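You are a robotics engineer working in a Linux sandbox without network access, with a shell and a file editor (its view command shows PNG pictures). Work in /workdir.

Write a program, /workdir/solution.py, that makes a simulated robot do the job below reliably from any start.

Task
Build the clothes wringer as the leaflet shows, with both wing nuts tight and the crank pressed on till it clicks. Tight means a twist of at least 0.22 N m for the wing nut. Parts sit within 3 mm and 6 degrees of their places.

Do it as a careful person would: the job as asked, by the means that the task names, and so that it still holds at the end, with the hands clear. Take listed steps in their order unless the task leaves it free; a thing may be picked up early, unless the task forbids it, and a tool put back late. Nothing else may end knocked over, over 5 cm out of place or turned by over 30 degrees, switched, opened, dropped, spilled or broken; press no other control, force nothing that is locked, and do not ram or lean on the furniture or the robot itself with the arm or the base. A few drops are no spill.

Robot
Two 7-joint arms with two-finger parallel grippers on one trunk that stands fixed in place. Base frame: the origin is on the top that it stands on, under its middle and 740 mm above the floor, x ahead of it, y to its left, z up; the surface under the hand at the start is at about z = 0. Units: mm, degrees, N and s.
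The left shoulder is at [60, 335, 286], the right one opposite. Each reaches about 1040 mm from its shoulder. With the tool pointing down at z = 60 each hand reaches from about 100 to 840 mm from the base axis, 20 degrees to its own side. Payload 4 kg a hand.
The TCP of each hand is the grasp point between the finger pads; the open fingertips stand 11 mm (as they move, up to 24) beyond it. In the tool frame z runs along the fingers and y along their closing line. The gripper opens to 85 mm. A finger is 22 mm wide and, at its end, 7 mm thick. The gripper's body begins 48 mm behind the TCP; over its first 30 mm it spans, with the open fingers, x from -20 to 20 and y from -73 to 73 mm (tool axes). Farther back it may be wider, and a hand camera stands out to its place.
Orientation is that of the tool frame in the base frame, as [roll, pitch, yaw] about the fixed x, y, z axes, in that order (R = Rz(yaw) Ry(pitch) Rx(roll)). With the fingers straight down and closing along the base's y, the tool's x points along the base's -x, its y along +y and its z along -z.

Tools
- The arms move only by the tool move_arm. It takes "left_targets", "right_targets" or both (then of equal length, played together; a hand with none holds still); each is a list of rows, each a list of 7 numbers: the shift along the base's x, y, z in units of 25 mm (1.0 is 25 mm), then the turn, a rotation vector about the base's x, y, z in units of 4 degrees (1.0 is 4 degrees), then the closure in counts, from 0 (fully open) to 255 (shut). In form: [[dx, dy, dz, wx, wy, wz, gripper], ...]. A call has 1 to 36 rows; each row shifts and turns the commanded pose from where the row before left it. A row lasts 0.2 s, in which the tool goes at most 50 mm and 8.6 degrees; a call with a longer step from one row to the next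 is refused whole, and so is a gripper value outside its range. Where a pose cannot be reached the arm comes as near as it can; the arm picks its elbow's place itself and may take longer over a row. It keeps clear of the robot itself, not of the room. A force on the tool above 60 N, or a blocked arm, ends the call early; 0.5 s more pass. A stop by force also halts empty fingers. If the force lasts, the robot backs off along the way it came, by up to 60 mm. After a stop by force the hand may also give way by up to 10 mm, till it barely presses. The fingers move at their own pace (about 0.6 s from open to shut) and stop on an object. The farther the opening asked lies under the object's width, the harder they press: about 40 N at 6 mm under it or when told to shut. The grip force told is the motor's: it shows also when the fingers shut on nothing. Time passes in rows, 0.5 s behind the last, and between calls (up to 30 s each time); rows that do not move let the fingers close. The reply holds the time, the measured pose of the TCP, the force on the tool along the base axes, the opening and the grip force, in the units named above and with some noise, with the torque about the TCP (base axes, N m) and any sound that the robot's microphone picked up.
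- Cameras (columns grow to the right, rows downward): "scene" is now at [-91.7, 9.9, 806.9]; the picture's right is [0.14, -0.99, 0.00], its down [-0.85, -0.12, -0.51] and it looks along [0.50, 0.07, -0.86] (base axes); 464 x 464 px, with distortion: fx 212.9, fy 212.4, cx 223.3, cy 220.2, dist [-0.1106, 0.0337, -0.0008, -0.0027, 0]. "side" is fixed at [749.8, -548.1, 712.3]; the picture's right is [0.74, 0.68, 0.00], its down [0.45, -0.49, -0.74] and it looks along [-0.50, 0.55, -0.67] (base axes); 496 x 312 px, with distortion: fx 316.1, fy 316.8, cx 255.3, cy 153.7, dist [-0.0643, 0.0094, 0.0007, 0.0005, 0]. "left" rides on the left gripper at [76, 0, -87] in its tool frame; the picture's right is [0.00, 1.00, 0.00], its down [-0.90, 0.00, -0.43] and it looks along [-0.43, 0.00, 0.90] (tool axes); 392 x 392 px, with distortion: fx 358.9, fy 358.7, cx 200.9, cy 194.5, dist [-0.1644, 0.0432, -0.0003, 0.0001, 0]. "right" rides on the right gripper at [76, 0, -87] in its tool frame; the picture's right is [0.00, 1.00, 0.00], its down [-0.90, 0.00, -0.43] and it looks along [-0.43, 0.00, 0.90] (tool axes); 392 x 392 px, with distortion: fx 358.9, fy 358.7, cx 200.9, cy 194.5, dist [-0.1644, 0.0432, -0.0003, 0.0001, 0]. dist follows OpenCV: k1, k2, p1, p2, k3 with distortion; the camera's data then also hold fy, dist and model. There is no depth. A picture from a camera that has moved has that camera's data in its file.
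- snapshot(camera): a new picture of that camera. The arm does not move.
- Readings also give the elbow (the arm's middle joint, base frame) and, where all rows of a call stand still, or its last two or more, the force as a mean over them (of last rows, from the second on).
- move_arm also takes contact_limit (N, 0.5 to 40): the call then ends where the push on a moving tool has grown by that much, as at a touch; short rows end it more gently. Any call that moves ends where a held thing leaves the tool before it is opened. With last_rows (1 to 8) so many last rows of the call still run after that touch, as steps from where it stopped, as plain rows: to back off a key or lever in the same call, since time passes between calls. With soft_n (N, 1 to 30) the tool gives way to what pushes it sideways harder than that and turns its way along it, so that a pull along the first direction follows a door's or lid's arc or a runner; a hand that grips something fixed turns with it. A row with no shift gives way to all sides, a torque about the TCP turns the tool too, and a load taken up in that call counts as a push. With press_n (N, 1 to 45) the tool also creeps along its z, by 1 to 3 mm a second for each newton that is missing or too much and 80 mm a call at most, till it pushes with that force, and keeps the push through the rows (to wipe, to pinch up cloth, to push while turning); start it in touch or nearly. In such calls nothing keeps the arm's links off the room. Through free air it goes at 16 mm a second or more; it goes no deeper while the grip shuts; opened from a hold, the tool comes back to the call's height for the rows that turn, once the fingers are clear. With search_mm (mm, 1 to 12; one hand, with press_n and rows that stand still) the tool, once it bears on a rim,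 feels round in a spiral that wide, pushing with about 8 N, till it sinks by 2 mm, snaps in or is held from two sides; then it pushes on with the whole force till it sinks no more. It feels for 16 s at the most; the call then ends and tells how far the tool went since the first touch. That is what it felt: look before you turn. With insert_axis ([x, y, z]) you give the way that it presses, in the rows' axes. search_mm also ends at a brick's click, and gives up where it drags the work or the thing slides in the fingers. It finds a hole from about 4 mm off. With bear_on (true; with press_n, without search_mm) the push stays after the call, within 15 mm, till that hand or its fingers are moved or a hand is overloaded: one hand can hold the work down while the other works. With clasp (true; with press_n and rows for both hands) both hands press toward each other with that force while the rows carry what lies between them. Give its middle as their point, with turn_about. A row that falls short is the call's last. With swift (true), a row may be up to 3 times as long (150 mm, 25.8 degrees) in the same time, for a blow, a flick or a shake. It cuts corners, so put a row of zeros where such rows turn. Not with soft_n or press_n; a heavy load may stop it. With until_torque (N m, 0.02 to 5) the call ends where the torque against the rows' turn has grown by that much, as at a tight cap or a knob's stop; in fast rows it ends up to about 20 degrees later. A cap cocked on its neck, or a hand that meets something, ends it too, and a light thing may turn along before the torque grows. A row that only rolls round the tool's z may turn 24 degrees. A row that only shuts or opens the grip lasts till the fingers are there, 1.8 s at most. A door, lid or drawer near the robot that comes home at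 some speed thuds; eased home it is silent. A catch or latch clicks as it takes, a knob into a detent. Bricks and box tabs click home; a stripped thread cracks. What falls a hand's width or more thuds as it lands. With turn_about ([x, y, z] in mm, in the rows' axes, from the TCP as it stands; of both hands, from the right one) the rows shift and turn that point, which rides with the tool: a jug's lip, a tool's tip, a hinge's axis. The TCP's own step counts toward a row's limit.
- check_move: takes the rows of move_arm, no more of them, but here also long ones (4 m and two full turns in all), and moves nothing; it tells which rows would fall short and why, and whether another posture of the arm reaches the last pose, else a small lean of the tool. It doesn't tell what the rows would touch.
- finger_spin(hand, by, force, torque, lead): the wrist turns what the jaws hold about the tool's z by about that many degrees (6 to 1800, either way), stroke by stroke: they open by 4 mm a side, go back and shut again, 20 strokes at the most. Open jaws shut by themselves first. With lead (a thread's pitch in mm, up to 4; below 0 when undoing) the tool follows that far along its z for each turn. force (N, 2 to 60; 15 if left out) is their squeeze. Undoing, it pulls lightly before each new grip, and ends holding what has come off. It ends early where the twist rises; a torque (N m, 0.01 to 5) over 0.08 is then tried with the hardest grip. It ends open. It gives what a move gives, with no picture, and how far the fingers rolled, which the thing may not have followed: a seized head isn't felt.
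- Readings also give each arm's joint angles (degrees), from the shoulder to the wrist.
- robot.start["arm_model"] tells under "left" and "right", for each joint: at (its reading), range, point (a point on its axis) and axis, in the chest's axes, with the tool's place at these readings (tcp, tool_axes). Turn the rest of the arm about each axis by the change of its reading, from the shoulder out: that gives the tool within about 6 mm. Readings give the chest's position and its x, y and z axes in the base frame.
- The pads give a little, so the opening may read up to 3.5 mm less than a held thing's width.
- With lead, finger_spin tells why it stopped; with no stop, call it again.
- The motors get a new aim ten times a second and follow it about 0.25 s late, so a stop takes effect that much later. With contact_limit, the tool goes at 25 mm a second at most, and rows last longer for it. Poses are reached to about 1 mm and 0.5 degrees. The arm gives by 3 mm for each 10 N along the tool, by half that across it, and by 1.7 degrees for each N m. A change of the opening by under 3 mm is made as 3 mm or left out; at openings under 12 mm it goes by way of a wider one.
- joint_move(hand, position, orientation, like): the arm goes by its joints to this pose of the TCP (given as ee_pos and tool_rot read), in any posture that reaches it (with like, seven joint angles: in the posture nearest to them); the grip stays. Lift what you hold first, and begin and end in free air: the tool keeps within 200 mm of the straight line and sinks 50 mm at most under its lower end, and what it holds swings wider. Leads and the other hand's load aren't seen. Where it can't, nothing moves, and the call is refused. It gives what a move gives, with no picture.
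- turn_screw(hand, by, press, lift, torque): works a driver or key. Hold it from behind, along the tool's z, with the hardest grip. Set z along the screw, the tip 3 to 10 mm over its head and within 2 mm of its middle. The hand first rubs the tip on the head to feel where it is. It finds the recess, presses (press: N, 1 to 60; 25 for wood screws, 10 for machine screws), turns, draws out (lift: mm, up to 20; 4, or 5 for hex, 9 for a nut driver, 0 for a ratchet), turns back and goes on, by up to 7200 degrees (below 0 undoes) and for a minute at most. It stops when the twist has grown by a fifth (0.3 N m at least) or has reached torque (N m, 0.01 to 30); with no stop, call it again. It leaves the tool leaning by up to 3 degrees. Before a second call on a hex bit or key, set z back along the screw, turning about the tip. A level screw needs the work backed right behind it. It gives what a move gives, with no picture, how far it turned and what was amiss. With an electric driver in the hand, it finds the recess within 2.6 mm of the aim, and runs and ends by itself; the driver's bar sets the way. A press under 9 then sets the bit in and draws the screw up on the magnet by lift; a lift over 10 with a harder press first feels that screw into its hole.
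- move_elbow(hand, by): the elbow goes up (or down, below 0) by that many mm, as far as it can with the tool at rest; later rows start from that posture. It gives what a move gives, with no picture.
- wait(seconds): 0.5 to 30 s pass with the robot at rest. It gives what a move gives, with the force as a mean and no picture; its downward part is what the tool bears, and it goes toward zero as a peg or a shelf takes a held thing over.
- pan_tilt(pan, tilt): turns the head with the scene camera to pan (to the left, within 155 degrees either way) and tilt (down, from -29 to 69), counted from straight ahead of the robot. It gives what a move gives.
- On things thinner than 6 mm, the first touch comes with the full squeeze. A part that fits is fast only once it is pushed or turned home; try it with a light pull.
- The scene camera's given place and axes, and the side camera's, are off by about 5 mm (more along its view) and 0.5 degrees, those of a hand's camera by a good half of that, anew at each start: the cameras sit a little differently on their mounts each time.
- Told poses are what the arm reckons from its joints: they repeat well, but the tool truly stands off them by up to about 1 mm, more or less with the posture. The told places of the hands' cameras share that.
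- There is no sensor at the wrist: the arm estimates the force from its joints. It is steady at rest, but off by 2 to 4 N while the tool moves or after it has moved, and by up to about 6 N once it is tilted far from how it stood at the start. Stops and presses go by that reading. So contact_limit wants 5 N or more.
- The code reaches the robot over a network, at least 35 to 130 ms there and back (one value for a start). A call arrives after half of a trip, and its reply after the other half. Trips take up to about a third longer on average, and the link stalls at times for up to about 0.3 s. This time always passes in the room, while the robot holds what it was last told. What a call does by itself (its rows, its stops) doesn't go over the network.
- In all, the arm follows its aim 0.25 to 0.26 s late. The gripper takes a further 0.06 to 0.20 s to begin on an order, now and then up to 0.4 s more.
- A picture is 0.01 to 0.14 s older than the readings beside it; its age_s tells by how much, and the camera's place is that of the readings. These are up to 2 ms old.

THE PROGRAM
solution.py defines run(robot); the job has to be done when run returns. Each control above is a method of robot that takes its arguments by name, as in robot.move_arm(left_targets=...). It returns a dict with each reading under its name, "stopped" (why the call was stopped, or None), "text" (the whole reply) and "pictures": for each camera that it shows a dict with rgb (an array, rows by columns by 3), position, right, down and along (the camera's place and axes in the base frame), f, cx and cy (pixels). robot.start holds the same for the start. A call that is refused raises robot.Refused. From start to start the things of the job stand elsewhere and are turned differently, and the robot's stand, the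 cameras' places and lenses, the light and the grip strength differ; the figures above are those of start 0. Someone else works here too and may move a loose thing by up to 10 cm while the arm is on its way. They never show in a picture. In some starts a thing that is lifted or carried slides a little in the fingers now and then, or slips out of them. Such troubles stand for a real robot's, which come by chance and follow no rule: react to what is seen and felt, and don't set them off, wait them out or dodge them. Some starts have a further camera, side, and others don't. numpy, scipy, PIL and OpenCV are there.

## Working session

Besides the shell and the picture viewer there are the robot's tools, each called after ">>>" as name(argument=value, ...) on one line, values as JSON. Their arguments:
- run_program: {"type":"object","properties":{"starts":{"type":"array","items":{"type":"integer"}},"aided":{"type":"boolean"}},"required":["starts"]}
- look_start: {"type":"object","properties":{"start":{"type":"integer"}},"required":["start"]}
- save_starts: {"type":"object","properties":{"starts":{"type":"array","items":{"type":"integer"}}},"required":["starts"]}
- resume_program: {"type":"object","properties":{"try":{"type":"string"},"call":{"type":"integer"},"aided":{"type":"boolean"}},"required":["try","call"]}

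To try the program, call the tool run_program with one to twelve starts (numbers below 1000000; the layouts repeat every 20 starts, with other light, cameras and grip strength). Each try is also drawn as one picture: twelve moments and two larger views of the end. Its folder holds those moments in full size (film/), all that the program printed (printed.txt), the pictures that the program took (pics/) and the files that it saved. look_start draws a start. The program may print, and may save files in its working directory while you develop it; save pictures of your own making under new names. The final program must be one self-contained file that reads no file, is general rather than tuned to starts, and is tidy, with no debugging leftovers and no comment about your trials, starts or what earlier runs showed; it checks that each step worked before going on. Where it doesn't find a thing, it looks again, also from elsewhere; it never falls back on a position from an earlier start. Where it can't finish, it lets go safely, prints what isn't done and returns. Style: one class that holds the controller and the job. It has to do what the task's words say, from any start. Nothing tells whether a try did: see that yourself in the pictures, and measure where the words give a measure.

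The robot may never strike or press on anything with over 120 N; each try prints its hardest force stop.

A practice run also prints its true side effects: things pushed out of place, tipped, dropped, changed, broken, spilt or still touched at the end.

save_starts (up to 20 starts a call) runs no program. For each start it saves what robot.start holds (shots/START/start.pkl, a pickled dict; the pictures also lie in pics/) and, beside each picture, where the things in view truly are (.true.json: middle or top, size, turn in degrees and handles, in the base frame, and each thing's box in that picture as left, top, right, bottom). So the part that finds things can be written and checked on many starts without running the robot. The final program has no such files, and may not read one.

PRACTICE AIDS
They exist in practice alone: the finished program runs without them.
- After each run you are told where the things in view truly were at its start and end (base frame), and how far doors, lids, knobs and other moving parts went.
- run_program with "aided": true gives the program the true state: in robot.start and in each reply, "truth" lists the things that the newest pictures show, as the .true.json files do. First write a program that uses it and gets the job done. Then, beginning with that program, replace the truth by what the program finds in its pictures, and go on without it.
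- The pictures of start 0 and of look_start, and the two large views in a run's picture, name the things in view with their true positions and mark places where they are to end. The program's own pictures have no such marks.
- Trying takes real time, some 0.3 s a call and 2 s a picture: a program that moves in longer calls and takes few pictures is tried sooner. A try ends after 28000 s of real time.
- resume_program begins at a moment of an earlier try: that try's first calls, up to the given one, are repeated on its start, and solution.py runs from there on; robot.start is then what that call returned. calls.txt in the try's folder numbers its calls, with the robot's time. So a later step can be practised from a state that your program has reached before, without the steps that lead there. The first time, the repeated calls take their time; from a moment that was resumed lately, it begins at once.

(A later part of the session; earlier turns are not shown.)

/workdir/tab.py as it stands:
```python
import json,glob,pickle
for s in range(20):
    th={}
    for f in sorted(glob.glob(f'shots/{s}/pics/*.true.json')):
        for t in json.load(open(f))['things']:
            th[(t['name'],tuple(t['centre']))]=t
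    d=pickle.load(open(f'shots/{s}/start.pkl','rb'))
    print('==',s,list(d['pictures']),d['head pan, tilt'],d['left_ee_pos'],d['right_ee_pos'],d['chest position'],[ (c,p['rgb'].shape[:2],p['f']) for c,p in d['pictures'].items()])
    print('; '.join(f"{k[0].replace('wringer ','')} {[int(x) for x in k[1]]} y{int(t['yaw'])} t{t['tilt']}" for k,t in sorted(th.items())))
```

```bash
cd /workdir; cat src/4_ctl.py; cat src/exp1.py
```

```text
# ---------------------------------------------------------------- the controller and the job

class Wringer:
    def __init__(self, robot):
        self.robot = robot
        self.state = robot.start
        self.aim = {hand: self.tool(hand) for hand in SIDE}
        self.closure = {hand: 0 for hand in SIDE}
        self.told = {hand: inv(self.tool(hand)) @ camera_of(robot.start["pictures"][hand]) for hand in SIDE}
        self.mount = dict(self.told)
        self.frame = None
        self.built = []
        self.loose = []
        self.fixtures = []

    def call(self, control, hand, **arguments):
        self.state = getattr(self.robot, control)(hand=hand, **arguments)
        self.aim[hand] = self.tool(hand)

    def tool(self, hand):
        pose = shift(*self.state[hand + "_ee_pos"])
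        pose[:3, :3] = Rotation.from_euler("xyz", self.state[hand + "_tool_rot"], degrees=True).as_matrix()
        return pose

    def opening(self, hand):
        return self.state[hand + "_opening"]

    def follow(self, hand, poses, **options):
        """Runs the tool through the poses; False where something stopped it."""
        for begin in range(0, len(poses), 36):
            way = [self.aim[hand]] + poses[begin:begin + 36]
            rows = [[*((b - a)[:3, 3] / 25), *(six_of(b @ inv(a))[3:] / 4), self.closure[hand]]
                    for a, b in zip(way, way[1:])]
            self.state = self.robot.move_arm(**{hand + "_targets": np.array(rows).tolist()}, **options)
            miss = six_of(inv(way[-1]) @ self.tool(hand))
            tracking = not self.state["stopped"] and norm(miss) < 2
            self.aim[hand] = way[-1] @ nudge(miss * (0.3 if tracking else 1))
            if self.state["stopped"]:
                return False
        return True

    def route(self, hand, start, goal, step):
        """Poses on the straight way, turning the way round that the last joint allows."""
        guess = easy_yaw(hand, start) - SIDE[hand] * self.state[hand + "_joint angles"][6]
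        first = guess + wrap(yaw_of(start) - guess)
        last = easy_yaw(hand, goal) + wrap(yaw_of(goal) - easy_yaw(hand, goal))
        if norm(six_of(inv(start) @ goal)[3:]) < 15 and norm((goal - start)[:2, 3]) < 30:
            last = first + wrap(last - first)
        a, b = np.r_[start[:3, 3], first, lean_of(start)], np.r_[goal[:3, 3], last, lean_of(goal)]
        count = int(np.ceil(max(norm((b - a)[:3]) / step, (abs(last - first) + norm((b - a)[4:])) / 8, 1)))
        return [tool_at(v[:3], v[3], v[4:]) for v in np.linspace(a, b, count + 1)[1:]]

    def move(self, hand, goal, step=35.0, **options):
        return self.follow(hand, self.route(hand, self.aim[hand], goal, step) + [goal], **options)

    def rise(self, hand, z, step=25.0):
        here = self.aim[hand]
        return here[2, 3] > z - 2 or self.move(hand, shift(z=z - here[2, 3]) @ here, step)

    def travel(self, hand, goal):
        """Up, across above everything, and down to the goal."""
        level = max(goal[2, 3], 290)
        done = self.rise(hand, level) and self.move(hand, shift(z=level - goal[2, 3]) @ goal)
        self.call("move_elbow", hand, by=300)
        return done and self.move(hand, goal, 25)

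    def grip(self, hand, opening):
        self.closure[hand] = int(np.clip(round(255 * (1 - opening / 85)), 0, 255))
        return self.follow(hand, [self.aim[hand]] * 3)

    def park(self, hand):
        self.travel(hand, tool_at([330, 470 * SIDE[hand], 340], 90 * SIDE[hand]))

    def look(self, hand):
        picture = self.robot.snapshot(camera=hand)["pictures"][hand]
        tool = camera_of(picture) @ inv(self.told[hand])
        return make_view(picture, tool, self.mount[hand], [(finger_shape(round(self.opening(hand))), tool)])

    def calibrate(self, hand):
        """Finds the camera's true place on the hand, and the frame's pose, from three sides."""
        views = []
        for yaw in 90 * SIDE[hand] * np.array([1, 2, 3]):
            self.travel(hand, tool_at(np.r_[self.frame[:2, 3] - 45 * turn(Z, yaw)[:2, 0], 300], yaw))
            views.append(self.look(hand))
        pads = make_shape(pad_solids(85.2))
        bare = [SimpleNamespace(**{**vars(view), "blockers": []}) for view in views]

        def scene(n):
            mount, frame = self.told[hand] @ nudge(n[3:]), about(self.frame, [n[0], n[1], 0, 0, 0, n[2]])
            return ([(view, view.tool @ mount, FRAME, frame, ()) for view in views]
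                    + [(view, view.tool @ mount, pads, view.tool, ()) for view in bare])

        found = fit(scene, [6, 6, 3, 2, 2.5, 3.5, 0.2, 0.2, 0.2], reaches=(20, 16, 12, 8, 6, 4, 3, 2, 2))
        self.mount[hand] = self.told[hand] @ nudge(found[3:])
        self.frame = about(self.frame, [found[0], found[1], 0, 0, 0, found[2]])
        log('calibrate', hand, found, [agreement(v, s, p) for v, _, s, p, _ in scene(found)])  #DEV

    def assembly(self):
        return [(FRAME, self.frame)] + [(SHAPES[name], self.frame @ place) for name, place in self.built]

    def refine(self, view, shape, pose, slack, others=(), reaches=(12, 8, 6, 4, 3, 2, 2)):
        found = fit(lambda n: [(view, view.camera, shape, about(pose, n), others)], slack, reaches=reaches)
        pose = about(pose, found)
        log('refine', found, agreement(view, shape, pose, others))  #DEV
        return pose

    def refine_frame(self, view, others=()):
        self.frame = self.refine(view, FRAME, self.frame, [2, 2, 0.7, 0.1, 0.1, 0.5], [*self.assembly()[1:], *others], (6, 4, 3, 2, 2))

    def in_hand(self, view, shape, held):
        """The part's pose in the tool's frame: it can slide and turn between the pads."""
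        centre = shift(z=12)
        found = fit(lambda n: [(view, view.camera, shape, view.tool @ centre @ nudge(n) @ inv(centre) @ held, ())],
                    [3, 0.4, 2, 0.5, 3, 0.7], reaches=(14, 10, 8, 6, 4, 3, 2, 2))
        held = centre @ nudge(found) @ inv(centre) @ held
        log('in hand', found, agreement(view, shape, view.tool @ held))  #DEV
        return held

    def clearance(self, tool, opening, skip=None):
        """Room between the hand and the things around it."""
        hand = hand_shape(round(opening))
        things = self.assembly() + self.fixtures + [(SHAPES[p.name], p.pose) for p in self.loose if p is not skip]
        return min(gap(hand, tool, *thing) for thing in things)

    def plan(self, part, holds, places, turns):
        options = []
        for hand, hold in product(SIDE, holds):
            takes = [(strain(hand, part.pose @ t @ hold.tool), t) for t in turns]
            puts = [(strain(hand, self.frame @ p @ hold.tool), p) for p in places]
            for (a, t), (b, p) in product(takes, puts):
                if a + b < 3:
                    options.append((a + b + abs(hold.lean) / 100, hand, hold, t, p))
        best = None
        for cost, hand, hold, t, p in sorted(options, key=lambda o: o[0]):
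            if best and cost > best[0]: break
            take = self.clearance(part.pose @ t @ hold.tool, hold.width + 12, part)
            for drop in (range(0, 90, 4) if part.name == 'bearing block' else [0]):
                put = self.clearance(shift(z=drop) @ self.frame @ p @ hold.tool, hold.width + 2)
                if put > 2.5: break
            cost += drop / 60 + np.exp(-take / 2) * 3 + np.exp(-put / 2) * 3
            if not best or cost < best[0]: best = (cost, hand, hold, t, p, drop, take, put)
        log('plan', part.name, best[0], best[1], best[2].tip, best[2].lean, 'yaws', yaw_of(part.pose @ best[3] @ best[2].tool), yaw_of(self.frame @ best[4] @ best[2].tool), best[5:])
        return best[1:6]

    def pick(self, hand, name, pose, hold):
        shape = SHAPES[name]
        self.grip(hand, 85)
        self.travel(hand, shift(z=70) @ pose @ hold.tool)
        view = self.look(hand)
        pose = self.refine(view, shape, pose, [4, 4, 1, 0.5, 0.5, 5])
        overlay(view, [(shape, pose)], f'o{self.robot.n:03d}_pick')
        goal = pose @ hold.tool
        self.grip(hand, hold.width + 12)
        self.move(hand, shift(z=35) @ goal)
        self.move(hand, goal, 4, contact_limit=8)
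        held = inv(self.tool(hand)) @ pose
        self.grip(hand, hold.width - (3 if name == 'drip pan' else 8))
        self.rise(hand, 100, 10)
        view = self.look(hand)
        held = self.in_hand(view, shape, held)
        overlay(view, [(shape, view.tool @ held)], f'o{self.robot.n:03d}_held')
        return held

    def put(self, hand, name, held, hold, place, hover, depth):
        shape = SHAPES[name]
        goal = lambda z: shift(z=z) @ self.frame @ place @ inv(held)
        self.travel(hand, goal(hover))
        view = self.look(hand)
        held = self.in_hand(view, shape, held)
        self.refine_frame(view, [(shape, view.tool @ held)])
        overlay(view, [(shape, view.tool @ held)] + self.assembly(), f'o{self.robot.n:03d}_hover')
        self.move(hand, goal(hover - 1)); self.move(hand, goal(hover - 2))
        self.move(hand, goal(depth + 12), 3, contact_limit=8) and self.move(hand, goal(depth), 1, contact_limit=6)
        log('rest at', six_of(inv(self.frame @ place) @ self.tool(hand) @ held))
        view = self.look(hand)
        overlay(view, [(shape, view.tool @ self.in_hand(view, shape, held))] + self.assembly(), f'o{self.robot.n:03d}_down')
        self.grip(hand, hold.width + 10)
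        self.rise(hand, 240, 15)
        self.grip(hand, 85)
        view = self.look(hand)
        pose = self.refine(view, shape, self.frame @ place, [2, 2, 3, 2, 2, 2], self.assembly())
        overlay(view, [(shape, pose)] + self.assembly(), f'o{self.robot.n:03d}_done')
        log('seen at', six_of(inv(self.frame @ place) @ pose))
        for t in self.robot.truth:
            if t['name'] == name: log('TRUE', t, apply(inv(self.frame), t['centre']))
        self.built.append((name, place))

    def job(self, name, holds, place, hover, depth):
        part = next(p for p in self.loose if p.name == name)
        turns = [np.eye(4)] if name == 'crank roller' else [np.eye(4), HALF_TURN]
        hand, hold, t, p, drop = self.plan(part, holds, [place @ t for t in turns], turns)
        other = 'left' if hand == 'right' else 'right'
        if abs(self.aim[other][1, 3]) < 450: self.park(other)
        held = self.pick(hand, name, part.pose @ t, hold)
        self.loose = [q for q in self.loose if q is not part]
        self.put(hand, name, held, hold, p, hover, depth + drop)
        keep(self, name)

def run(robot):
    robot = Spy(robot)
    w = Wringer(robot)
    for t in robot.start['truth']:
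        if t['name'] in SHAPES: w.loose.append(SimpleNamespace(name=t['name'], pose=true_pose(t)))
        if t['name'] == 'wringer frame': w.frame = true_pose(t)
        if t['name'] == 'wringer leaflet': w.fixtures.append((make_shape([slab(1, (-210, 210), [(-96, 0), (96, 0), (40, 265)])], 10), shift(*t['centre'][:2])))
    for h in SIDE: w.park(h)
    w.calibrate('right'); w.park('right'); w.calibrate('left'); keep(w, 'cal')
    leans = (0, 10, 20, -10, -20)
    w.job('drip pan', [grasp((x, 0, 8), 57.5, yaw, l) for x in range(-32, 33, 4) for yaw in (0, 180) for l in leans], shift(z=12), 30, -3)
    for s, d in ((1, 0), (-1, -25)):
        w.job('bearing block', [grasp((0, y, 0), 26, 90, l) for y in (-6, 0, 6) for l in leans + (25, -25)], shift(95 * s, 0, 55), 125, d)
    rolls = [grasp((x, 0, -9), 40, yaw, l) for x in range(-32, 33, 4) for yaw in (0, 180) for l in leans]
    w.job('crank roller', rolls, shift(0, 0, 71), 110, -8)
    w.job('top roller', rolls, shift(0, 0, 111), 70, -8)
```

```bash
cd /workdir; cat src/exp2.py; cat src/exp3.py; cat src/exp4.py; cat dev/lib.py; cat dev/t_find.py; ls runs; ls runs/006_start3 runs/022_start3
```

```text
def run(robot):
    robot = Spy(robot)
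    w = Wringer(robot)
    hand='right'
    def roll(by,dz=0,step=20,**o):
        n=int(np.ceil(abs(by)/step)); a=w.aim[hand]
        return w.follow(hand,[a@turn(Z,by*i/n)@shift(z=dz*i/n) for i in range(1,n+1)],**o)
    p=tool_at([349,-55,260],0)
    for step in (8,12,15,22.5):
        log('step',step)
        w.travel(hand,tool_at([349,-55,260],easy_yaw(hand,p)+90))
        for k in range(2):
            roll(180,0.6,step,until_torque=0.35); roll(-180,0,step)
    log('short calls')
    w.travel(hand,tool_at([349,-55,260],easy_yaw(hand,p)+90))
    for k in (1,1,1,-1,-1,-1): roll(60*k,0,20)
    w.grip(hand,20)
    w.call('finger_spin',hand,by=500,force=30,lead=1.25,torque=0.3)

    def plan(self, part, holds, places, turns):
        options = []
        for hand, hold in product(SIDE, holds):
            takes = [(strain(hand, part.pose @ t @ hold.tool), t) for t in turns]
            puts = [(strain(hand, self.frame @ p @ hold.tool), p) for p in places]
            for (a, t), (b, p) in product(takes, puts):
                if a + b < 3:
                    options.append((a + b + abs(hold.lean) / 100, hand, hold, t, p))
        best = None
        for cost, hand, hold, t, p in sorted(options, key=lambda o: o[0]):
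            if best and cost > best[0]: break
            take = self.clearance(part.pose @ t @ hold.tool, hold.width + 12, part)
            for drop in (range(0, 90, 4) if part.name == 'bearing block' else [0]):
                put = self.clearance(shift(z=drop) @ self.frame @ p @ hold.tool, hold.width + 2)
                if put > 2.5: break
            cost += drop / 60 + np.exp(-take / 2) * 3 + np.exp(-put / 2) * 3
            if not best or cost < best[0]: best = (cost, hand, hold, t, p, drop, take, put)
        log('plan', part.name, best[0], best[1], best[2].tip, best[2].lean, 'yaws', yaw_of(part.pose @ best[3] @ best[2].tool), yaw_of(self.frame @ best[4] @ best[2].tool), best[5:])
        return best[1:6]

    def pick(self, hand, name, pose, hold):
        shape = SHAPES[name]
        self.grip(hand, 85)
        self.travel(hand, shift(z=70) @ pose @ hold.tool)
        view = self.look(hand)
        pose = self.refine(view, shape, pose, [4, 4, 1, 0.5, 0.5, 5])
        overlay(view, [(shape, pose)], f'o{self.robot.n:03d}_pick')
        goal = pose @ hold.tool
        self.grip(hand, hold.width + 12)
        self.move(hand, shift(z=35) @ goal)
        self.move(hand, goal, 4, contact_limit=8)
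        held = inv(self.tool(hand)) @ pose
        self.grip(hand, hold.width - (3 if name == 'drip pan' else 8))
        self.rise(hand, 100, 10)
        view = self.look(hand)
        held = self.in_hand(view, shape, held)
        overlay(view, [(shape, view.tool @ held)], f'o{self.robot.n:03d}_held')
        return held

    def put(self, hand, name, held, hold, place, hover, depth):
        shape = SHAPES[name]
        goal = lambda z: shift(z=z) @ self.frame @ place @ inv(held)
        self.travel(hand, goal(hover))
        view = self.look(hand)
        held = self.in_hand(view, shape, held)
        self.refine_frame(view, [(shape, view.tool @ held)])
        overlay(view, [(shape, view.tool @ held)] + self.assembly(), f'o{self.robot.n:03d}_hover')
        self.move(hand, goal(hover - 1)); self.move(hand, goal(hover - 2))
        self.move(hand, goal(depth + 12), 3, contact_limit=8) and self.move(hand, goal(depth), 1, contact_limit=6)
        log('rest at', six_of(inv(self.frame @ place) @ self.tool(hand) @ held))
        view = self.look(hand)
        overlay(view, [(shape, view.tool @ self.in_hand(view, shape, held))] + self.assembly(), f'o{self.robot.n:03d}_down')
        self.grip(hand, hold.width + 10)
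        self.rise(hand, 240, 15)
        self.grip(hand, 85)
        view = self.look(hand)
        pose = self.refine(view, shape, self.frame @ place, [2, 2, 3, 2, 2, 2], self.assembly())
        overlay(view, [(shape, pose)] + self.assembly(), f'o{self.robot.n:03d}_done')
        log('seen at', six_of(inv(self.frame @ place) @ pose))
        for t in self.robot.truth:
            if t['name'] == name: log('TRUE', t, apply(inv(self.frame), t['centre']))
        self.built.append((name, place))

    def job(self, name, holds, place, hover, depth):
        part = next(p for p in self.loose if p.name == name)
        turns = [np.eye(4)] if name == 'crank roller' else [np.eye(4), HALF_TURN]
        hand, hold, t, p, drop = self.plan(part, holds, [place @ t for t in turns], turns)
        other = 'left' if hand == 'right' else 'right'
        if abs(self.aim[other][1, 3]) < 450: self.park(other)
        held = self.pick(hand, name, part.pose @ t, hold)
        self.loose = [q for q in self.loose if q is not part]
        self.put(hand, name, held, hold, p, hover, depth + drop)
        keep(self, name)

def run(robot):
    robot = Spy(robot)
    w = Wringer.__new__(Wringer); w.robot = robot; w.state = robot.r.move_arm(left_targets=[[0]*7])
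    restore(w, '/workdir/runs/017_start3/state_374.pkl'); robot.n += 1
    for h in SIDE: w.aim[h]=w.tool(h)
    w.grip('right',60); w.park('right')
    name='wringer crank'; shape=SHAPES[name]; hand='left'
    part=[p for p in w.loose if p.name==name][0]
    L=turn(X,-90*np.sign(part.pose[2,1]))
    hold=grasp((-4,0,-9),24,180,-25); hold.tool=L@hold.tool
    w.travel(hand,shift(z=90)@part.pose@hold.tool)
    view=w.look(hand); pose=w.refine(view,shape,part.pose,[3,3,2,5,3,3]); overlay(view,[(shape,pose)],'a')
    w.move(hand,shift(z=35)@pose@hold.tool)
    view=w.look(hand); pose=w.refine(view,shape,pose,[3,3,1,5,3,3]); overlay(view,[(shape,pose)],'b'); log(pose)
    w.grip(hand,36); w.move(hand,pose@hold.tool,3,contact_limit=8)
    held=inv(w.tool(hand))@pose
    w.grip(hand,16); w.rise(hand,100,10)
    def inh(view,held):
        c=shift(z=12); f=fit(lambda n:[(view,view.camera,shape,view.tool@c@nudge(n)@inv(c)@held,())],[2,.5,2,2,3,2]); log('in hand',f); return c@nudge(f)@inv(c)@held
    view=w.look(hand); held=inh(view,held); overlay(view,[(shape,view.tool@held)],'c')
    place=shift(126.6,0,72)@inv(L)
    goal=lambda x,z=0: w.frame@shift(x,0,z)@place@inv(held)
    w.travel(hand,goal(35,25))
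    view=w.look(hand); held=inh(view,held)
    roller=w.frame@shift(0,0,72)
    r=w.refine(view,SHAPES['crank roller'],roller,[1.5,1.5,1.5,.2,.2,.2],[w.assembly()[0],(shape,view.tool@held)])
    overlay(view,[(shape,view.tool@held),(SHAPES['crank roller'],r),w.assembly()[0]],'d')
    goal=lambda x,z=0: r@shift(126.6+x,0,z)@inv(L)@inv(held)
    w.move(hand,goal(27),10); w.move(hand,goal(25),10); keep(w,'before')
    view=w.look(hand); overlay(view,[(shape,view.tool@held),(SHAPES['crank roller'],r),w.assembly()[0]],'e')
    for x in range(23,-14,-2):
        here=w.aim[hand]; w.move(hand,goal(x),1); w.aim[hand]=goal(x)
        log(x,six_of(inv(r)@w.tool(hand)@held@L)-[126.6,0,0,0,0,0],r[:3,:3].T@w.state['left_contact_force'])
    view=w.look(hand); overlay(view,[(shape,view.tool@held),(SHAPES['crank roller'],r),w.assembly()[0]],'f')

def run(robot):
    robot = Spy(robot)
    w = Wringer.__new__(Wringer); w.robot = robot; w.state = robot.r.move_arm(left_targets=[[0,0,0,0,0,0,207]])
    restore(w, '/workdir/runs/019_start3/state_414.pkl'); robot.n += 1
    hand='left'
    for h in SIDE: w.aim[h]=w.tool(h)
    R=w.frame[:3,:3]
    def rep(tag): log(tag, apply(inv(w.frame),w.tool(hand)[:3,3]), R.T@w.state['left_contact_force'])
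    def see(tag):
        v=w.look(hand); overlay(v,w.assembly()[:1],tag); log([(t['name'],t['centre'],t['yaw']) for t in robot.truth if 'crank' in t['name'] or 'frame' in t['name']])
    w.grip(hand,0); T0=w.tool(hand)
    for k in range(1,16):
        g=shift(*(R[:,0]*-3*k))@T0; w.follow(hand,[g,g,g]); w.aim[hand]=g; rep(k)
        if k%3==0: see(f'a{k:02d}')
        if norm(w.state['left_contact_force'])>46 or w.opening(hand)<20: break
import sys,pickle,json,glob,os,time
sys.path.insert(0,'/workdir/dev')
from mont import mont
import re
_src=''.join(open(f'/workdir/src/{f}').read() for f in ('1_geo.py','0_dev.py','2_parts.py','3_vis.py'))
exec(_src)
def log(*a): print(*a)
SETS=['/workdir/runs/006_start3','/workdir/runs/006_start16']+[f'/workdir/runs/007_start{s}' for s in (12,25,49,77,104,131)]
NOMINAL=np.eye(4); NOMINAL[:3,:3]=np.array([[0,1,0],[-np.cos(np.radians(25.5)),0,-np.sin(np.radians(25.5))],[-np.sin(np.radians(25.5)),0,np.cos(np.radians(25.5))]]).T; NOMINAL[:3,3]=[76,0,-87]
CAL=pickle.load(open('/workdir/dev/cal.pkl','rb'))
TABLE={D+h[:4]:tint(np.median(np.vstack([pickle.load(open(f'{D}/{h}_s{i}.pkl','rb'))[0]['rgb'].reshape(-1,3) for i in (0,1)]),0)) for D in SETS for h in SIDE}
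def V(f,cal=None):
    p,o=pickle.load(open(f,'rb'))[:2]
    tool=camera_of(p)@inv(NOMINAL)
    v=make_view(p,tool,NOMINAL if cal is None else NOMINAL@nudge(cal[3:9]),85,TABLE.get(f.rsplit('/',1)[0]+f.rsplit('/',1)[1][:4],np.array([.22,-.33,4.8]))); v.name=f; v.truth=o.get('truth'); return v
def L(D,h,n,cal=True): return V(f'{D}/{h}_{n}.pkl' if os.path.exists(f'{D}/{h}_{n}.pkl') else f'{D}/{n}.pkl',CAL[D,h] if cal else None)
def O(f):
    """a view saved by overlay"""
    d=pickle.load(open(f,'rb'))
    v=make_view(dict(rgb=d['rgb'],f=d['focal'][0],fy=d['focal'][1],cx=d['centre'][0],cy=d['centre'][1],dist=d['dist']),d['tool'],inv(d['tool'])@d['camera'],d.get('opening',85),d.get('table',np.array([.22,-.33,4.8]))); v.poses=d['poses']; v.name=f; return v
def truth(d,name=None): return [t for t in json.load(open(d+'/truth.json')) if name in (None,t['name'])]
def draw(view,items,scale=3,crop=None,raw=False,gain=1.0):
    im=cv2.resize((view.rgb*gain).clip(0,255).astype(np.uint8),None,fx=scale,fy=scale,interpolation=cv2.INTER_CUBIC)
    allp=[]
    for it in items:
        _,px,nn=seen_edges(view,*it)
        allp.append(px)
        if not raw:
            for q in px: cv2.circle(im,tuple(int(round(x)) for x in (q+0.5)*scale-0.5),1,(0,255,255),-1)
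    if crop:
        c=(np.vstack(allp).min(0)+np.vstack(allp).max(0))/2*scale if sum(map(len,allp)) else np.array(im.shape[1::-1])/2
        im=cv2.getRectSubPix(im,(crop,crop),tuple(np.round(c)))
    return im[::-1,::-1].copy()
def ortho(view,pose,u,v,res=6,grid=10,gain=1.0):
    U,W=np.meshgrid(np.arange(u[0],u[1],1/res),np.arange(v[1],v[0],-1/res))
    im=sample(view.rgb,project(view,apply(pose,np.stack([U,W,0*U],-1)))); im=(im*gain).clip(0,255).astype(np.uint8)
    for a in range(int(np.ceil(u[0]/grid))*grid,int(u[1]),grid):
        x=int(round((a-u[0])*res)); im[::6,x]=(0,255,255); cv2.putText(im,str(a),(x+2,12),0,0.4,(255,255,255),1)
    for b in range(int(np.ceil(v[0]/grid))*grid+grid*(v[0]%grid==0),int(v[1]),grid):
        y=int(round((v[1]-b)*res)); im[y,::6]=(0,255,255); cv2.putText(im,str(b),(0,y-2),0,0.4,(255,255,255),1)
    return im
exec(open('/workdir/dev/lib.py').read())
R={}
for D in SETS:
    t0=time.time(); T=truth(D); lf=truth(D,'wringer leaflet')[0]['centre']
    vs=[L(D,h,n) for h in SIDE for n in ('s0','s1')]
    ok=lambda p: 90<p[0]<620 and abs(p[1])<600 and not (p[0]>lf[0]-100 and abs(p[1]-lf[1])<230)
    for name,part in PARTS.items():
        tr=[t for t in T if t['name'].replace('wringer ','')==name]
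        for t in tr: t['best']=None
        for v in vs:
            for s in search(v,part,ok):
                d=[norm((true_pose(t)-s.pose)[:2,3]) for t in tr]; t=tr[int(np.argmin(d))]; P=true_pose(t)
                ang=min(norm(six_of(inv(P@S)@s.pose)[3:]) for S in ([np.eye(4)] if 'crank' in name else [np.eye(4),HALF_TURN]))
                good=min(d)<(8 if name!='crank' else 12) and ang<15
                if t['tilt']==90 and name=='wing nut': good=min(d)<14 and s.rest is part.rests[1]
                kind='good' if good else 'wrong' if min(d)<30 else 'false'
                R.setdefault((name,kind),[]).append(s.score)
                if kind!='false' and (t['best'] is None or s.score>t['best'][0]): t['best']=(round(s.score,2),kind,round(min(d),1),round(ang))
                if kind!='good' and s.score>0.8: print('  ',v.name[14:],name,kind,s.pose[:3,3],round(s.edges,2),round(s.match,2),round(min(d),1),round(ang))
        for t in tr:
            if not t['best'] or t['best'][1]!='good': print('MISSED',D,t['name'],t['centre'],t['best'])
            else: R.setdefault((name,'best'),[]).append(t['best'][0])
    print(D,time.time()-t0)
for k in sorted(R): print(k,len(R[k]),np.percentile(R[k],[0,50,100]))
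002_start1
003_start0
004_start0
005_start2
006_start16
006_start3
007_start104
007_start12
007_start131
007_start25
007_start49
007_start77
008_start3
009_start3
010_start3
011_start3
012_start3
013_start3
014_start3
015_start3
016_start3
017_start3
018_start3
019_start3
020_start3
021_start3
022_start3
runs/006_start3:
calls.txt
film
film.png
left_c0.pkl
left_c1.pkl
left_c2.pkl
left_c3.pkl
left_crank-roller0.pkl
left_drip-pan0.pkl
left_s0.pkl
left_s1.pkl
left_top-roller0.pkl
left_wing-nut0.pkl
left_wing-nut1.pkl
pics
printed.txt
right_bearing-block0.pkl
right_bearing-block1.pkl
right_c0.pkl
right_c1.pkl
right_c2.pkl
right_c3.pkl
right_leaf-spring0.pkl
right_pressure-block0.pkl
right_pressure-block1.pkl
right_s0.pkl
right_s1.pkl
right_top-bar0.pkl
right_wringer-crank0.pkl
solution.py
truth.json

runs/022_start3:
a03.jpg
a03.pkl
a06.jpg
a06.pkl
a09.jpg
a09.pkl
a12.jpg
a12.pkl
a15.jpg
a15.pkl
calls.txt
film
film.png
log.txt
pics
printed.txt
solution.py
```

```bash
cd /workdir; python3 tab.py | cut -c1-330
```

```text
== 0 ['scene', 'right', 'left', 'side'] [8.2, 59.5] [429.9, 162.9, 343.7] [361.1, -107.5, 360.1] [0.2, 0.1, 285.8] [('scene', (464, 464), 212.9), ('right', (392, 392), 358.9), ('left', (392, 392), 358.9), ('side', (312, 496), 316.1)]
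bearing block [187, -205, 15] y-90 t0; bearing block [249, -205, 15] y-90 t0; crank roller [280, 441, 24] y-90 t90; drip pan [280, 293, 15] y0 t0; leaf spring [280, -269, 13] y0 t0; pressure block [311, -205, 18] y-90 t0; pressure block [358, -180, 18] y85 t0; roller tray [280, 365, 7] y-90 t0; top bar [280, -351, 12] y0 t0; top
== 1 ['scene', 'right', 'left', 'side'] [9.5, 55.3] [456.0, 295.9, 325.0] [453.8, -73.3, 298.7] [-0.1, 0.1, 285.7] [('scene', (464, 464), 244.8), ('right', (392, 392), 358.9), ('left', (392, 392), 358.9), ('side', (312, 496), 370.5)]
bearing block [187, -155, 15] y-90 t0; bearing block [249, -155, 15] y-90 t0; crank roller [280, 491, 24] y-90 t90; drip pan [280, 343, 15] y0 t0; leaf spring [280, -219, 13] y0 t0; pressure block [311, -155, 18] y-90 t0; pressure block [373, -155, 18] y-90 t0; roller tray [280, 415, 7] y-90 t0; top bar [280, -301, 12] y0 t0; to
== 2 ['scene', 'right', 'left', 'side'] [3.1, 61.3] [434.0, 151.3, 308.5] [430.2, -162.2, 283.8] [0.0, -0.0, 285.7] [('scene', (464, 464), 250.3), ('right', (392, 392), 358.9), ('left', (392, 392), 358.9), ('side', (312, 496), 367.0)]
bearing block [237, -205, 15] y-90 t0; bearing block [299, -205, 15] y-90 t0; crank roller [330, 441, 24] y-90 t90; crank tray [235, 58, 8] y-92 t0; drip pan [330, 293, 15] y0 t0; leaf spring [330, -269, 13] y0 t0; pressure block [361, -205, 18] y-90 t0; pressure block [440, -225, 18] y-166 t0; top bar [330, -351, 12] y0 t0; top
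== 3 ['scene', 'right', 'left', 'side'] [3.2, 58.3] [407.9, 212.1, 354.9] [432.7, -156.5, 362.8] [-0.0, -0.1, 285.6] [('scene', (464, 464), 216.6), ('right', (392, 392), 358.9), ('left', (392, 392), 358.9), ('side', (312, 496), 403.2)]
bearing block [187, -205, 15] y-90 t0; bearing block [249, -205, 15] y-90 t0; crank roller [280, 441, 24] y-90 t90; drip pan [280, 293, 15] y0 t0; leaf spring [280, -269, 13] y0 t0; pressure block [317, -191, 18] y-95 t0; pressure block [373, -205, 18] y-90 t0; roller tray [280, 365, 7] y-90 t0; top bar [280, -351, 12] y0 t0; to
== 4 ['scene', 'right', 'left', 'side'] [-5.9, 61.5] [542.1, 29.1, 319.2] [484.0, -546.4, 310.6] [0.1, 0.1, 285.8] [('scene', (464, 464), 243.2), ('right', (392, 392), 358.9), ('left', (392, 392), 358.9), ('side', (312, 496), 379.2)]
bearing block [187, -305, 15] y-90 t0; bearing block [249, -305, 15] y-90 t0; crank roller [280, 341, 24] y-90 t90; drip pan [280, 193, 15] y0 t0; leaf spring [280, -369, 13] y0 t0; pressure block [299, -320, 18] y2 t0; pressure block [352, -318, 18] y-114 t0; top bar [280, -451, 12] y0 t0; top roller [265, 271, 24] y-90 t90; wi
== 5 ['scene', 'right', 'left', 'side'] [10.7, 63.5] [444.1, 312.0, 316.5] [455.8, -61.2, 362.6] [-0.1, 0.0, 285.9] [('scene', (464, 464), 265.3), ('right', (392, 392), 358.9), ('left', (392, 392), 358.9), ('side', (312, 496), 309.9)]
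bearing block [187, -155, 15] y-90 t0; bearing block [249, -155, 15] y-90 t0; crank roller [280, 491, 24] y-90 t90; drip pan [280, 343, 15] y0 t0; leaf spring [280, -219, 13] y0 t0; pressure block [294, -150, 18] y51 t0; pressure block [346, -172, 18] y-55 t0; roller tray [280, 415, 7] y-90 t0; top bar [280, -301, 12] y0 t0; top
== 6 ['scene', 'right', 'left', 'side'] [11.7, 67.1] [433.3, 154.2, 347.2] [497.6, -218.0, 303.5] [-0.1, 0.2, 285.8] [('scene', (464, 464), 211.2), ('right', (392, 392), 358.9), ('left', (392, 392), 358.9), ('side', (312, 496), 403.2)]
bearing block [187, -205, 15] y-90 t0; bearing block [249, -205, 15] y-90 t0; crank roller [280, 441, 24] y-90 t90; drip pan [280, 293, 15] y0 t0; leaf spring [280, -269, 13] y0 t0; pressure block [311, -205, 18] y-90 t0; pressure block [391, -182, 18] y16 t0; roller tray [280, 365, 7] y-90 t0; top bar [280, -351, 12] y0 t0; top
== 7 ['scene', 'right', 'left', 'side'] [-5.7, 49.4] [436.5, 145.3, 350.7] [477.8, -258.5, 338.3] [-0.0, -0.1, 285.7] [('scene', (464, 464), 209.2), ('right', (392, 392), 358.9), ('left', (392, 392), 358.9), ('side', (312, 496), 403.2)]
bearing block [237, -255, 15] y-90 t0; bearing block [299, -255, 15] y-90 t0; crank roller [330, 391, 24] y-90 t90; drip pan [330, 243, 15] y0 t0; leaf spring [330, -319, 13] y0 t0; pressure block [351, -234, 18] y29 t0; pressure block [446, -270, 18] y-142 t0; roller tray [330, 315, 7] y-90 t0; top bar [330, -401, 12] y0 t0; to
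== 8 ['scene', 'right', 'left', 'side'] [-3.1, 68.8] [455.0, 66.5, 380.3] [464.6, -374.3, 272.8] [0.1, 0.1, 285.8] [('scene', (464, 464), 221.7), ('right', (392, 392), 358.9), ('left', (392, 392), 358.9), ('side', (312, 496), 403.2)]
bearing block [187, -255, 15] y-90 t0; bearing block [249, -255, 15] y-90 t0; crank roller [280, 391, 24] y-90 t90; drip pan [280, 243, 15] y0 t0; leaf spring [280, -319, 13] y0 t0; pressure block [311, -255, 18] y-90 t0; pressure block [394, -270, 18] y87 t0; top bar [280, -401, 12] y0 t0; top roller [265, 321, 24] y-90 t90; wi
== 9 ['scene', 'right', 'left', 'side'] [-6.7, 62.3] [457.8, 37.7, 381.5] [478.2, -416.9, 331.9] [-0.1, -0.0, 285.8] [('scene', (464, 464), 225.8), ('right', (392, 392), 358.9), ('left', (392, 392), 358.9), ('side', (312, 496), 393.2)]
bearing block [187, -305, 15] y-90 t0; bearing block [249, -305, 15] y-90 t0; crank roller [280, 341, 24] y-90 t90; drip pan [280, 193, 15] y0 t0; leaf spring [280, -369, 13] y0 t0; pressure block [320, -296, 18] y89 t0; pressure block [391, -325, 18] y-2 t0; top bar [280, -451, 12] y0 t0; top roller [265, 271, 24] y-90 t90; win
== 10 ['scene', 'right', 'left', 'side'] [-9.7, 62.9] [459.7, -5.2, 381.3] [424.8, -339.0, 302.5] [-0.0, -0.1, 285.8] [('scene', (464, 464), 205.0), ('right', (392, 392), 358.9), ('left', (392, 392), 358.9), ('side', (312, 496), 403.2)]
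bearing block [190, -311, 15] y-90 t0; bearing block [252, -311, 15] y-90 t0; crank roller [280, 341, 24] y-90 t90; drip pan [280, 193, 15] y0 t0; leaf spring [282, -376, 13] y0 t0; pressure block [314, -312, 18] y-90 t0; pressure block [390, -333, 18] y14 t0; top bar [282, -458, 12] y0 t0; top roller [265, 271, 24] y-90 t90; wi
== 11 ['scene', 'right', 'left', 'side'] [-8.6, 61.8] [459.3, 20.6, 363.9] [377.1, -391.1, 330.4] [-0.0, -0.2, 285.7] [('scene', (464, 464), 215.7), ('right', (392, 392), 358.9), ('left', (392, 392), 358.9), ('side', (312, 496), 403.2)]
bearing block [187, -305, 15] y-90 t0; bearing block [249, -305, 15] y-90 t0; crank roller [280, 341, 24] y-90 t90; drip pan [280, 193, 15] y0 t0; leaf spring [280, -369, 13] y0 t0; pressure block [311, -305, 18] y-90 t0; pressure block [399, -318, 18] y98 t0; top bar [280, -451, 12] y0 t0; top roller [265, 271, 24] y-90 t90; wi
== 12 ['scene', 'right', 'left', 'side'] [2.0, 64.9] [397.3, 230.6, 287.5] [358.8, -111.1, 378.0] [-0.2, 0.0, 285.7] [('scene', (464, 464), 241.2), ('right', (392, 392), 358.9), ('left', (392, 392), 358.9), ('side', (312, 496), 304.3)]
bearing block [237, -205, 15] y-90 t0; bearing block [303, -186, 15] y-154 t0; crank roller [330, 441, 24] y-90 t90; crank tray [227, 60, 8] y-90 t0; drip pan [330, 293, 15] y0 t0; leaf spring [330, -269, 13] y0 t0; pressure block [361, -205, 18] y-90 t0; pressure block [423, -205, 18] y-90 t0; roller tray [330, 365, 7] y-90 t0;
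== 13 ['scene', 'right', 'left', 'side'] [12.0, 63.5] [402.2, 222.0, 298.8] [441.9, -124.2, 297.0] [0.2, 0.1, 285.9] [('scene', (464, 464), 215.1), ('right', (392, 392), 358.9), ('left', (392, 392), 358.9), ('side', (312, 496), 367.7)]
bearing block [237, -155, 15] y-90 t0; bearing block [299, -155, 15] y-90 t0; crank roller [330, 491, 24] y-90 t90; crank tray [240, 97, 8] y-92 t0; drip pan [330, 343, 15] y0 t0; leaf spring [330, -219, 13] y0 t0; pressure block [361, -155, 18] y-90 t0; pressure block [423, -155, 18] y-90 t0; top bar [330, -301, 12] y0 t0; top 
== 14 ['scene', 'right', 'left', 'side'] [0.5, 59.1] [445.9, 113.3, 286.7] [414.5, -199.2, 349.1] [-0.1, 0.0, 285.9] [('scene', (464, 464), 250.4), ('right', (392, 392), 358.9), ('left', (392, 392), 358.9), ('side', (312, 496), 369.4)]
bearing block [237, -255, 15] y-90 t0; bearing block [299, -255, 15] y-90 t0; crank roller [330, 391, 24] y-90 t90; crank tray [227, 10, 8] y-90 t0; drip pan [330, 243, 15] y0 t0; leaf spring [330, -319, 13] y0 t0; pressure block [361, -255, 18] y-90 t0; pressure block [450, -240, 18] y170 t0; roller tray [330, 315, 7] y-90 t0; 
== 15 ['scene', 'right', 'left', 'side'] [1.9, 65.4] [439.8, 134.2, 343.5] [368.4, -275.8, 358.7] [-0.1, 0.1, 285.8] [('scene', (464, 464), 274.5), ('right', (392, 392), 358.9), ('left', (392, 392), 358.9), ('side', (312, 496), 403.2)]
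bearing block [237, -255, 15] y-90 t0; bearing block [299, -255, 15] y-90 t0; crank roller [330, 391, 24] y-90 t90; drip pan [330, 243, 15] y0 t0; leaf spring [330, -319, 13] y0 t0; pressure block [361, -255, 18] y-90 t0; pressure block [436, -261, 18] y-57 t0; roller tray [330, 315, 7] y-90 t0; top bar [330, -401, 12] y0 t0; to
== 16 ['scene', 'right', 'left', 'side'] [-6.9, 68.6] [542.8, 4.3, 324.4] [364.0, -281.6, 335.9] [-0.1, -0.0, 285.9] [('scene', (464, 464), 259.4), ('right', (392, 392), 358.9), ('left', (392, 392), 358.9), ('side', (312, 496), 335.3)]
bearing block [237, -305, 15] y-90 t0; bearing block [299, -305, 15] y-90 t0; crank roller [330, 341, 24] y-90 t90; crank tray [227, -40, 8] y-90 t0; drip pan [330, 193, 15] y0 t0; leaf spring [330, -369, 13] y0 t0; pressure block [361, -305, 18] y-90 t0; pressure block [405, -320, 18] y51 t0; top bar [330, -451, 12] y0 t0; top 
== 17 ['scene', 'right', 'left', 'side'] [-4.8, 60.1] [535.3, 94.2, 272.7] [353.8, -293.6, 340.1] [0.1, 0.2, 285.7] [('scene', (464, 464), 213.4), ('right', (392, 392), 358.9), ('left', (392, 392), 358.9), ('side', (312, 496), 307.2)]
bearing block [238, -304, 15] y-91 t0; bearing block [302, -323, 15] y23 t0; crank roller [330, 341, 24] y-90 t90; drip pan [330, 193, 15] y0 t0; leaf spring [331, -369, 13] y-1 t0; pressure block [362, -305, 18] y-91 t0; pressure block [406, -286, 18] y25 t0; roller tray [330, 265, 7] y-90 t0; top bar [330, -451, 12] y-1 t0; to
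== 18 ['scene', 'right', 'left', 'side'] [2.9, 50.7] [369.1, 73.3, 327.5] [407.1, -214.2, 295.7] [0.0, -0.0, 285.9] [('scene', (464, 464), 235.7), ('right', (392, 392), 358.9), ('left', (392, 392), 358.9), ('side', (312, 496), 403.2)]
bearing block [237, -255, 15] y-90 t0; bearing block [299, -255, 15] y-90 t0; crank roller [330, 391, 24] y-90 t90; crank tray [227, 10, 8] y-90 t0; drip pan [330, 243, 15] y0 t0; leaf spring [330, -319, 13] y0 t0; pressure block [361, -255, 18] y-90 t0; pressure block [439, -241, 18] y70 t0; top bar [330, -401, 12] y0 t0; top r
== 19 ['scene', 'right', 'left', 'side'] [0.6, 50.8] [438.9, 135.7, 334.7] [459.1, -290.9, 325.3] [0.0, 0.0, 285.9] [('scene', (464, 464), 237.1), ('right', (392, 392), 358.9), ('left', (392, 392), 358.9), ('side', (312, 496), 329.6)]
bearing block [237, -255, 15] y-90 t0; bearing block [295, -231, 15] y83 t0; crank roller [330, 391, 24] y-90 t90; drip pan [330, 243, 15] y0 t0; leaf spring [330, -319, 13] y0 t0; pressure block [361, -255, 18] y-90 t0; pressure block [423, -255, 18] y-90 t0; roller tray [330, 315, 7] y-90 t0; top bar [330, -401, 12] y0 t0; top
```

View /workdir/start0/pics/000_scene.png

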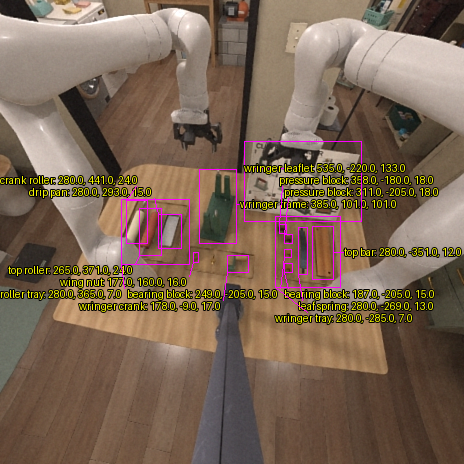

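View /workdir/start0/pics/000_side.png

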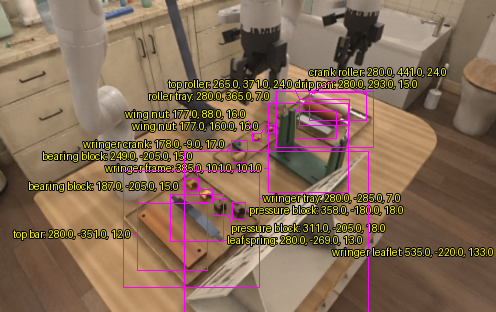

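```bash
cd /workdir; python3 tab.py | grep -v '^==' | python3 -c "
import sys
for i,l in enumerate(sys.stdin):
    print(i,'; '.join(p.strip().replace('wringer ','') for p in l.split(';') if any(k in p for k in ('nut','wringer crank','frame','leaflet','crank tray'))))
"; for r in 015 016 017; do echo == $r; sed -n '/^def run/,$p' runs/${r}_start3/solution.py; done
```

```text
0 wing nut [177, 88, 16] y0 t0; wing nut [177, 160, 16] y0 t0; frame [385, 101, 101] y-4 t0; leaflet [535, -220, 133] y-90 t0
1 wing nut [177, 138, 16] y0 t0; wing nut [177, 210, 16] y0 t0; frame [327, 132, 101] y101 t0; leaflet [538, -166, 133] y-91 t0
2 crank tray [235, 58, 8] y-92 t0; wing nut [236, 86, 16] y-2 t0; wing nut [238, 158, 16] y-2 t0; frame [393, 77, 101] y-78 t0; leaflet [590, -223, 133] y-91 t0
3 wing nut [156, 70, 13] y175 t90; wing nut [197, 155, 16] y-3 t0; frame [343, 42, 101] y-97 t0; leaflet [535, -220, 133] y-90 t0
4 wing nut [203, 44, 16] y-2 t0; wing nut [222, -27, 13] y126 t90; frame [343, -82, 101] y-96 t0; leaflet [545, -289, 133] y-90 t0
5 wing nut [186, 200, 16] y2 t0; wing nut [200, 141, 13] y-74 t90; frame [349, 118, 101] y-92 t0; leaflet [545, -155, 133] y-90 t0
6 wing nut [177, 160, 16] y0 t0; wing nut [195, 50, 13] y173 t90; frame [327, 52, 101] y-85 t0; leaflet [538, -219, 133] y-92 t0
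7 wing nut [227, 38, 16] y0 t0; wing nut [227, 110, 16] y0 t0; frame [371, 28, 101] y-85 t0; leaflet [585, -270, 133] y-90 t0
8 wing nut [177, 38, 16] y0 t0; wing nut [177, 110, 16] y0 t0; frame [331, -4, 101] y-82 t0; leaflet [537, -287, 133] y-91 t0
9 wing nut [144, -47, 13] y177 t90; wing nut [177, 60, 16] y0 t0; frame [319, -60, 101] y-80 t0; leaflet [541, -304, 133] y-91 t0
10 wing nut [147, -32, 13] y178 t90; wing nut [181, 47, 16] y1 t0; frame [324, -6, 101] y-89 t0; leaflet [535, -320, 133] y-90 t0
11 wing nut [177, 60, 16] y0 t0; wing nut [207, -34, 13] y-73 t90; frame [336, -50, 101] y-90 t0; leaflet [538, -347, 133] y-90 t0
12 crank tray [227, 60, 8] y-90 t0; wing nut [203, 85, 13] y-162 t90; wing nut [227, 160, 16] y0 t0; frame [424, 120, 101] y-167 t0; leaflet [589, -205, 133] y-91 t0
13 crank tray [240, 97, 8] y-92 t0; wing nut [244, 197, 16] y-2 t0; wing nut [267, 116, 13] y-145 t90; frame [397, 105, 101] y-100 t0; leaflet [586, -172, 133] y-89 t0
14 crank tray [227, 10, 8] y-90 t0; wing nut [227, 38, 16] y0 t0; wing nut [227, 110, 16] y0 t0; frame [396, 21, 101] y-94 t0; leaflet [592, -283, 133] y-92 t0
15 wing nut [238, 107, 16] y1 t0; wing nut [261, 25, 13] y128 t90; frame [389, 1, 101] y95 t0; leaflet [588, -284, 133] y-90 t0
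16 crank tray [227, -40, 8] y-90 t0; wing nut [165, -6, 9] y51 t90; wing nut [227, 60, 16] y0 t0; frame [361, -64, 101] y-94 t0; leaflet [585, -320, 133] y-90 t0
17 wing nut [198, -14, 13] y-83 t90; wing nut [227, 60, 16] y0 t0; frame [368, -40, 101] y-85 t0; leaflet [590, -307, 133] y-90 t0
18 crank tray [227, 10, 8] y-90 t0; wing nut [210, 21, 13] y-136 t90; wing nut [227, 110, 16] y0 t0; frame [378, 22, 101] y-87 t0; leaflet [585, -270, 133] y-90 t0
19 wing nut [227, 110, 16] y0 t0; wing nut [258, 17, 13] y90 t90; frame [388, -16, 101] y-102 t0; leaflet [585, -270, 133] y-90 t0
== 015
def run(robot):
    robot = Spy(robot)
    w = Wringer(robot)
    hand='right'
    def roll(by,dz=0,step=20,**o):
        n=int(np.ceil(abs(by)/step)); a=w.aim[hand]
        return w.follow(hand,[a@turn(Z,by*i/n)@shift(z=dz*i/n) for i in range(1,n+1)],**o)
    p=tool_at([349,-55,260],0)
    for step in (8,12,15,22.5):
        log('step',step)
        w.travel(hand,tool_at([349,-55,260],easy_yaw(hand,p)+90))
        for k in range(2):
            roll(180,0.6,step,until_torque=0.35); roll(-180,0,step)
    log('short calls')
    w.travel(hand,tool_at([349,-55,260],easy_yaw(hand,p)+90))
    for k in (1,1,1,-1,-1,-1): roll(60*k,0,20)
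    w.grip(hand,20)
    w.call('finger_spin',hand,by=500,force=30,lead=1.25,torque=0.3)
== 016
def run(robot):
    robot = Spy(robot)
    w = Wringer.__new__(Wringer); w.robot = robot; w.state = robot.r.move_arm(left_targets=[[0]*7])
    restore(w, '/workdir/runs/012_start3/state_297.pkl'); robot.n = 308
    name='wing nut'; shape=SHAPES[name]; hand='right'; hold=grasp((0,0,5),40,90)
    def see():
        view = w.look(hand); overlay(view, w.assembly(), f'o{robot.n:03d}_see')
        for t in robot.truth:
            if t['name'] == name and t['centre'][2]>100: log('TRUE', t)
        return view
    def roll(by,dz=0,step=12,**o):
        n=int(np.ceil(abs(by)/step)); a=w.aim[hand]
        return w.follow(hand,[a@turn(Z,by*i/n)@shift(z=dz*i/n) for i in range(1,n+1)],**o)
    w.aim[hand]=w.tool(hand)
    nut=w.tool(hand)@inv(hold.tool)
    w.grip(hand,52); w.aim[hand]=w.tool(hand)
    roll(-180); nut=nut@HALF_TURN; w.call('move_elbow',hand,by=300)
    view=see(); nut=shift(*nut[:3,3])@turn(Z,heading(nut[:3,0]))
    nut=w.refine(view,shape,nut,[2,2,1,.1,.1,3]); log(nut[:3,3])
    w.move(hand,nut@hold.tool); w.move(hand,nut@hold.tool)
    by=90+wrap(yaw_of(w.aim[hand])-easy_yaw(hand,w.aim[hand]))
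    for i in range(18):
        w.grip(hand,32)
        ok=roll(by,by/360*1.25,until_torque=0.35); by=180
        if not ok: break
        w.grip(hand,52)
        roll(-180)
        if i%4==3: see()
    see(); keep(w,'tight')
    for i in range(4): roll(1,0,1)
    see()
== 017
def run(robot):
    robot = Spy(robot)
    w = Wringer.__new__(Wringer); w.robot = robot; w.state = robot.r.move_arm(left_targets=[[0]*7])
    restore(w, '/workdir/runs/016_start3/state_325.pkl'); robot.n = 326
    name='wing nut'; shape=SHAPES[name]; hand='right'; hold=grasp((0,0,5),40,90)
    def see():
        view = w.look(hand); overlay(view, w.assembly(), f'o{robot.n:03d}_see')
        for t in robot.truth:
            if t['name'] == name and t['centre'][2]>100: log('TRUE', t)
        return view
    def roll(by,dz=0,step=12,**o):
        n=int(np.ceil(abs(by)/step)); a=w.aim[hand]
        return w.follow(hand,[a@turn(Z,by*i/n)@shift(z=dz*i/n) for i in range(1,n+1)],**o)
    for i in range(30):
        by=90+wrap(yaw_of(w.aim[hand])-easy_yaw(hand,w.aim[hand]))
        ok=roll(by,by/360*1.25,until_torque=0.35)
        if not ok:
            see(); keep(w,'stop'); t0=w.state['right_torque'][2]
            for k in range(6):
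                roll(2,0,1); log('slow',w.state['right_torque'][2],yaw_of(w.tool(hand)))
                if w.state['right_torque'][2]>0.8: break
            if w.state['right_torque'][2]>0.5: break
            continue
        w.grip(hand,52)
        roll(-180)
        if i%3==2: see()
        w.grip(hand,32)
    see()
```

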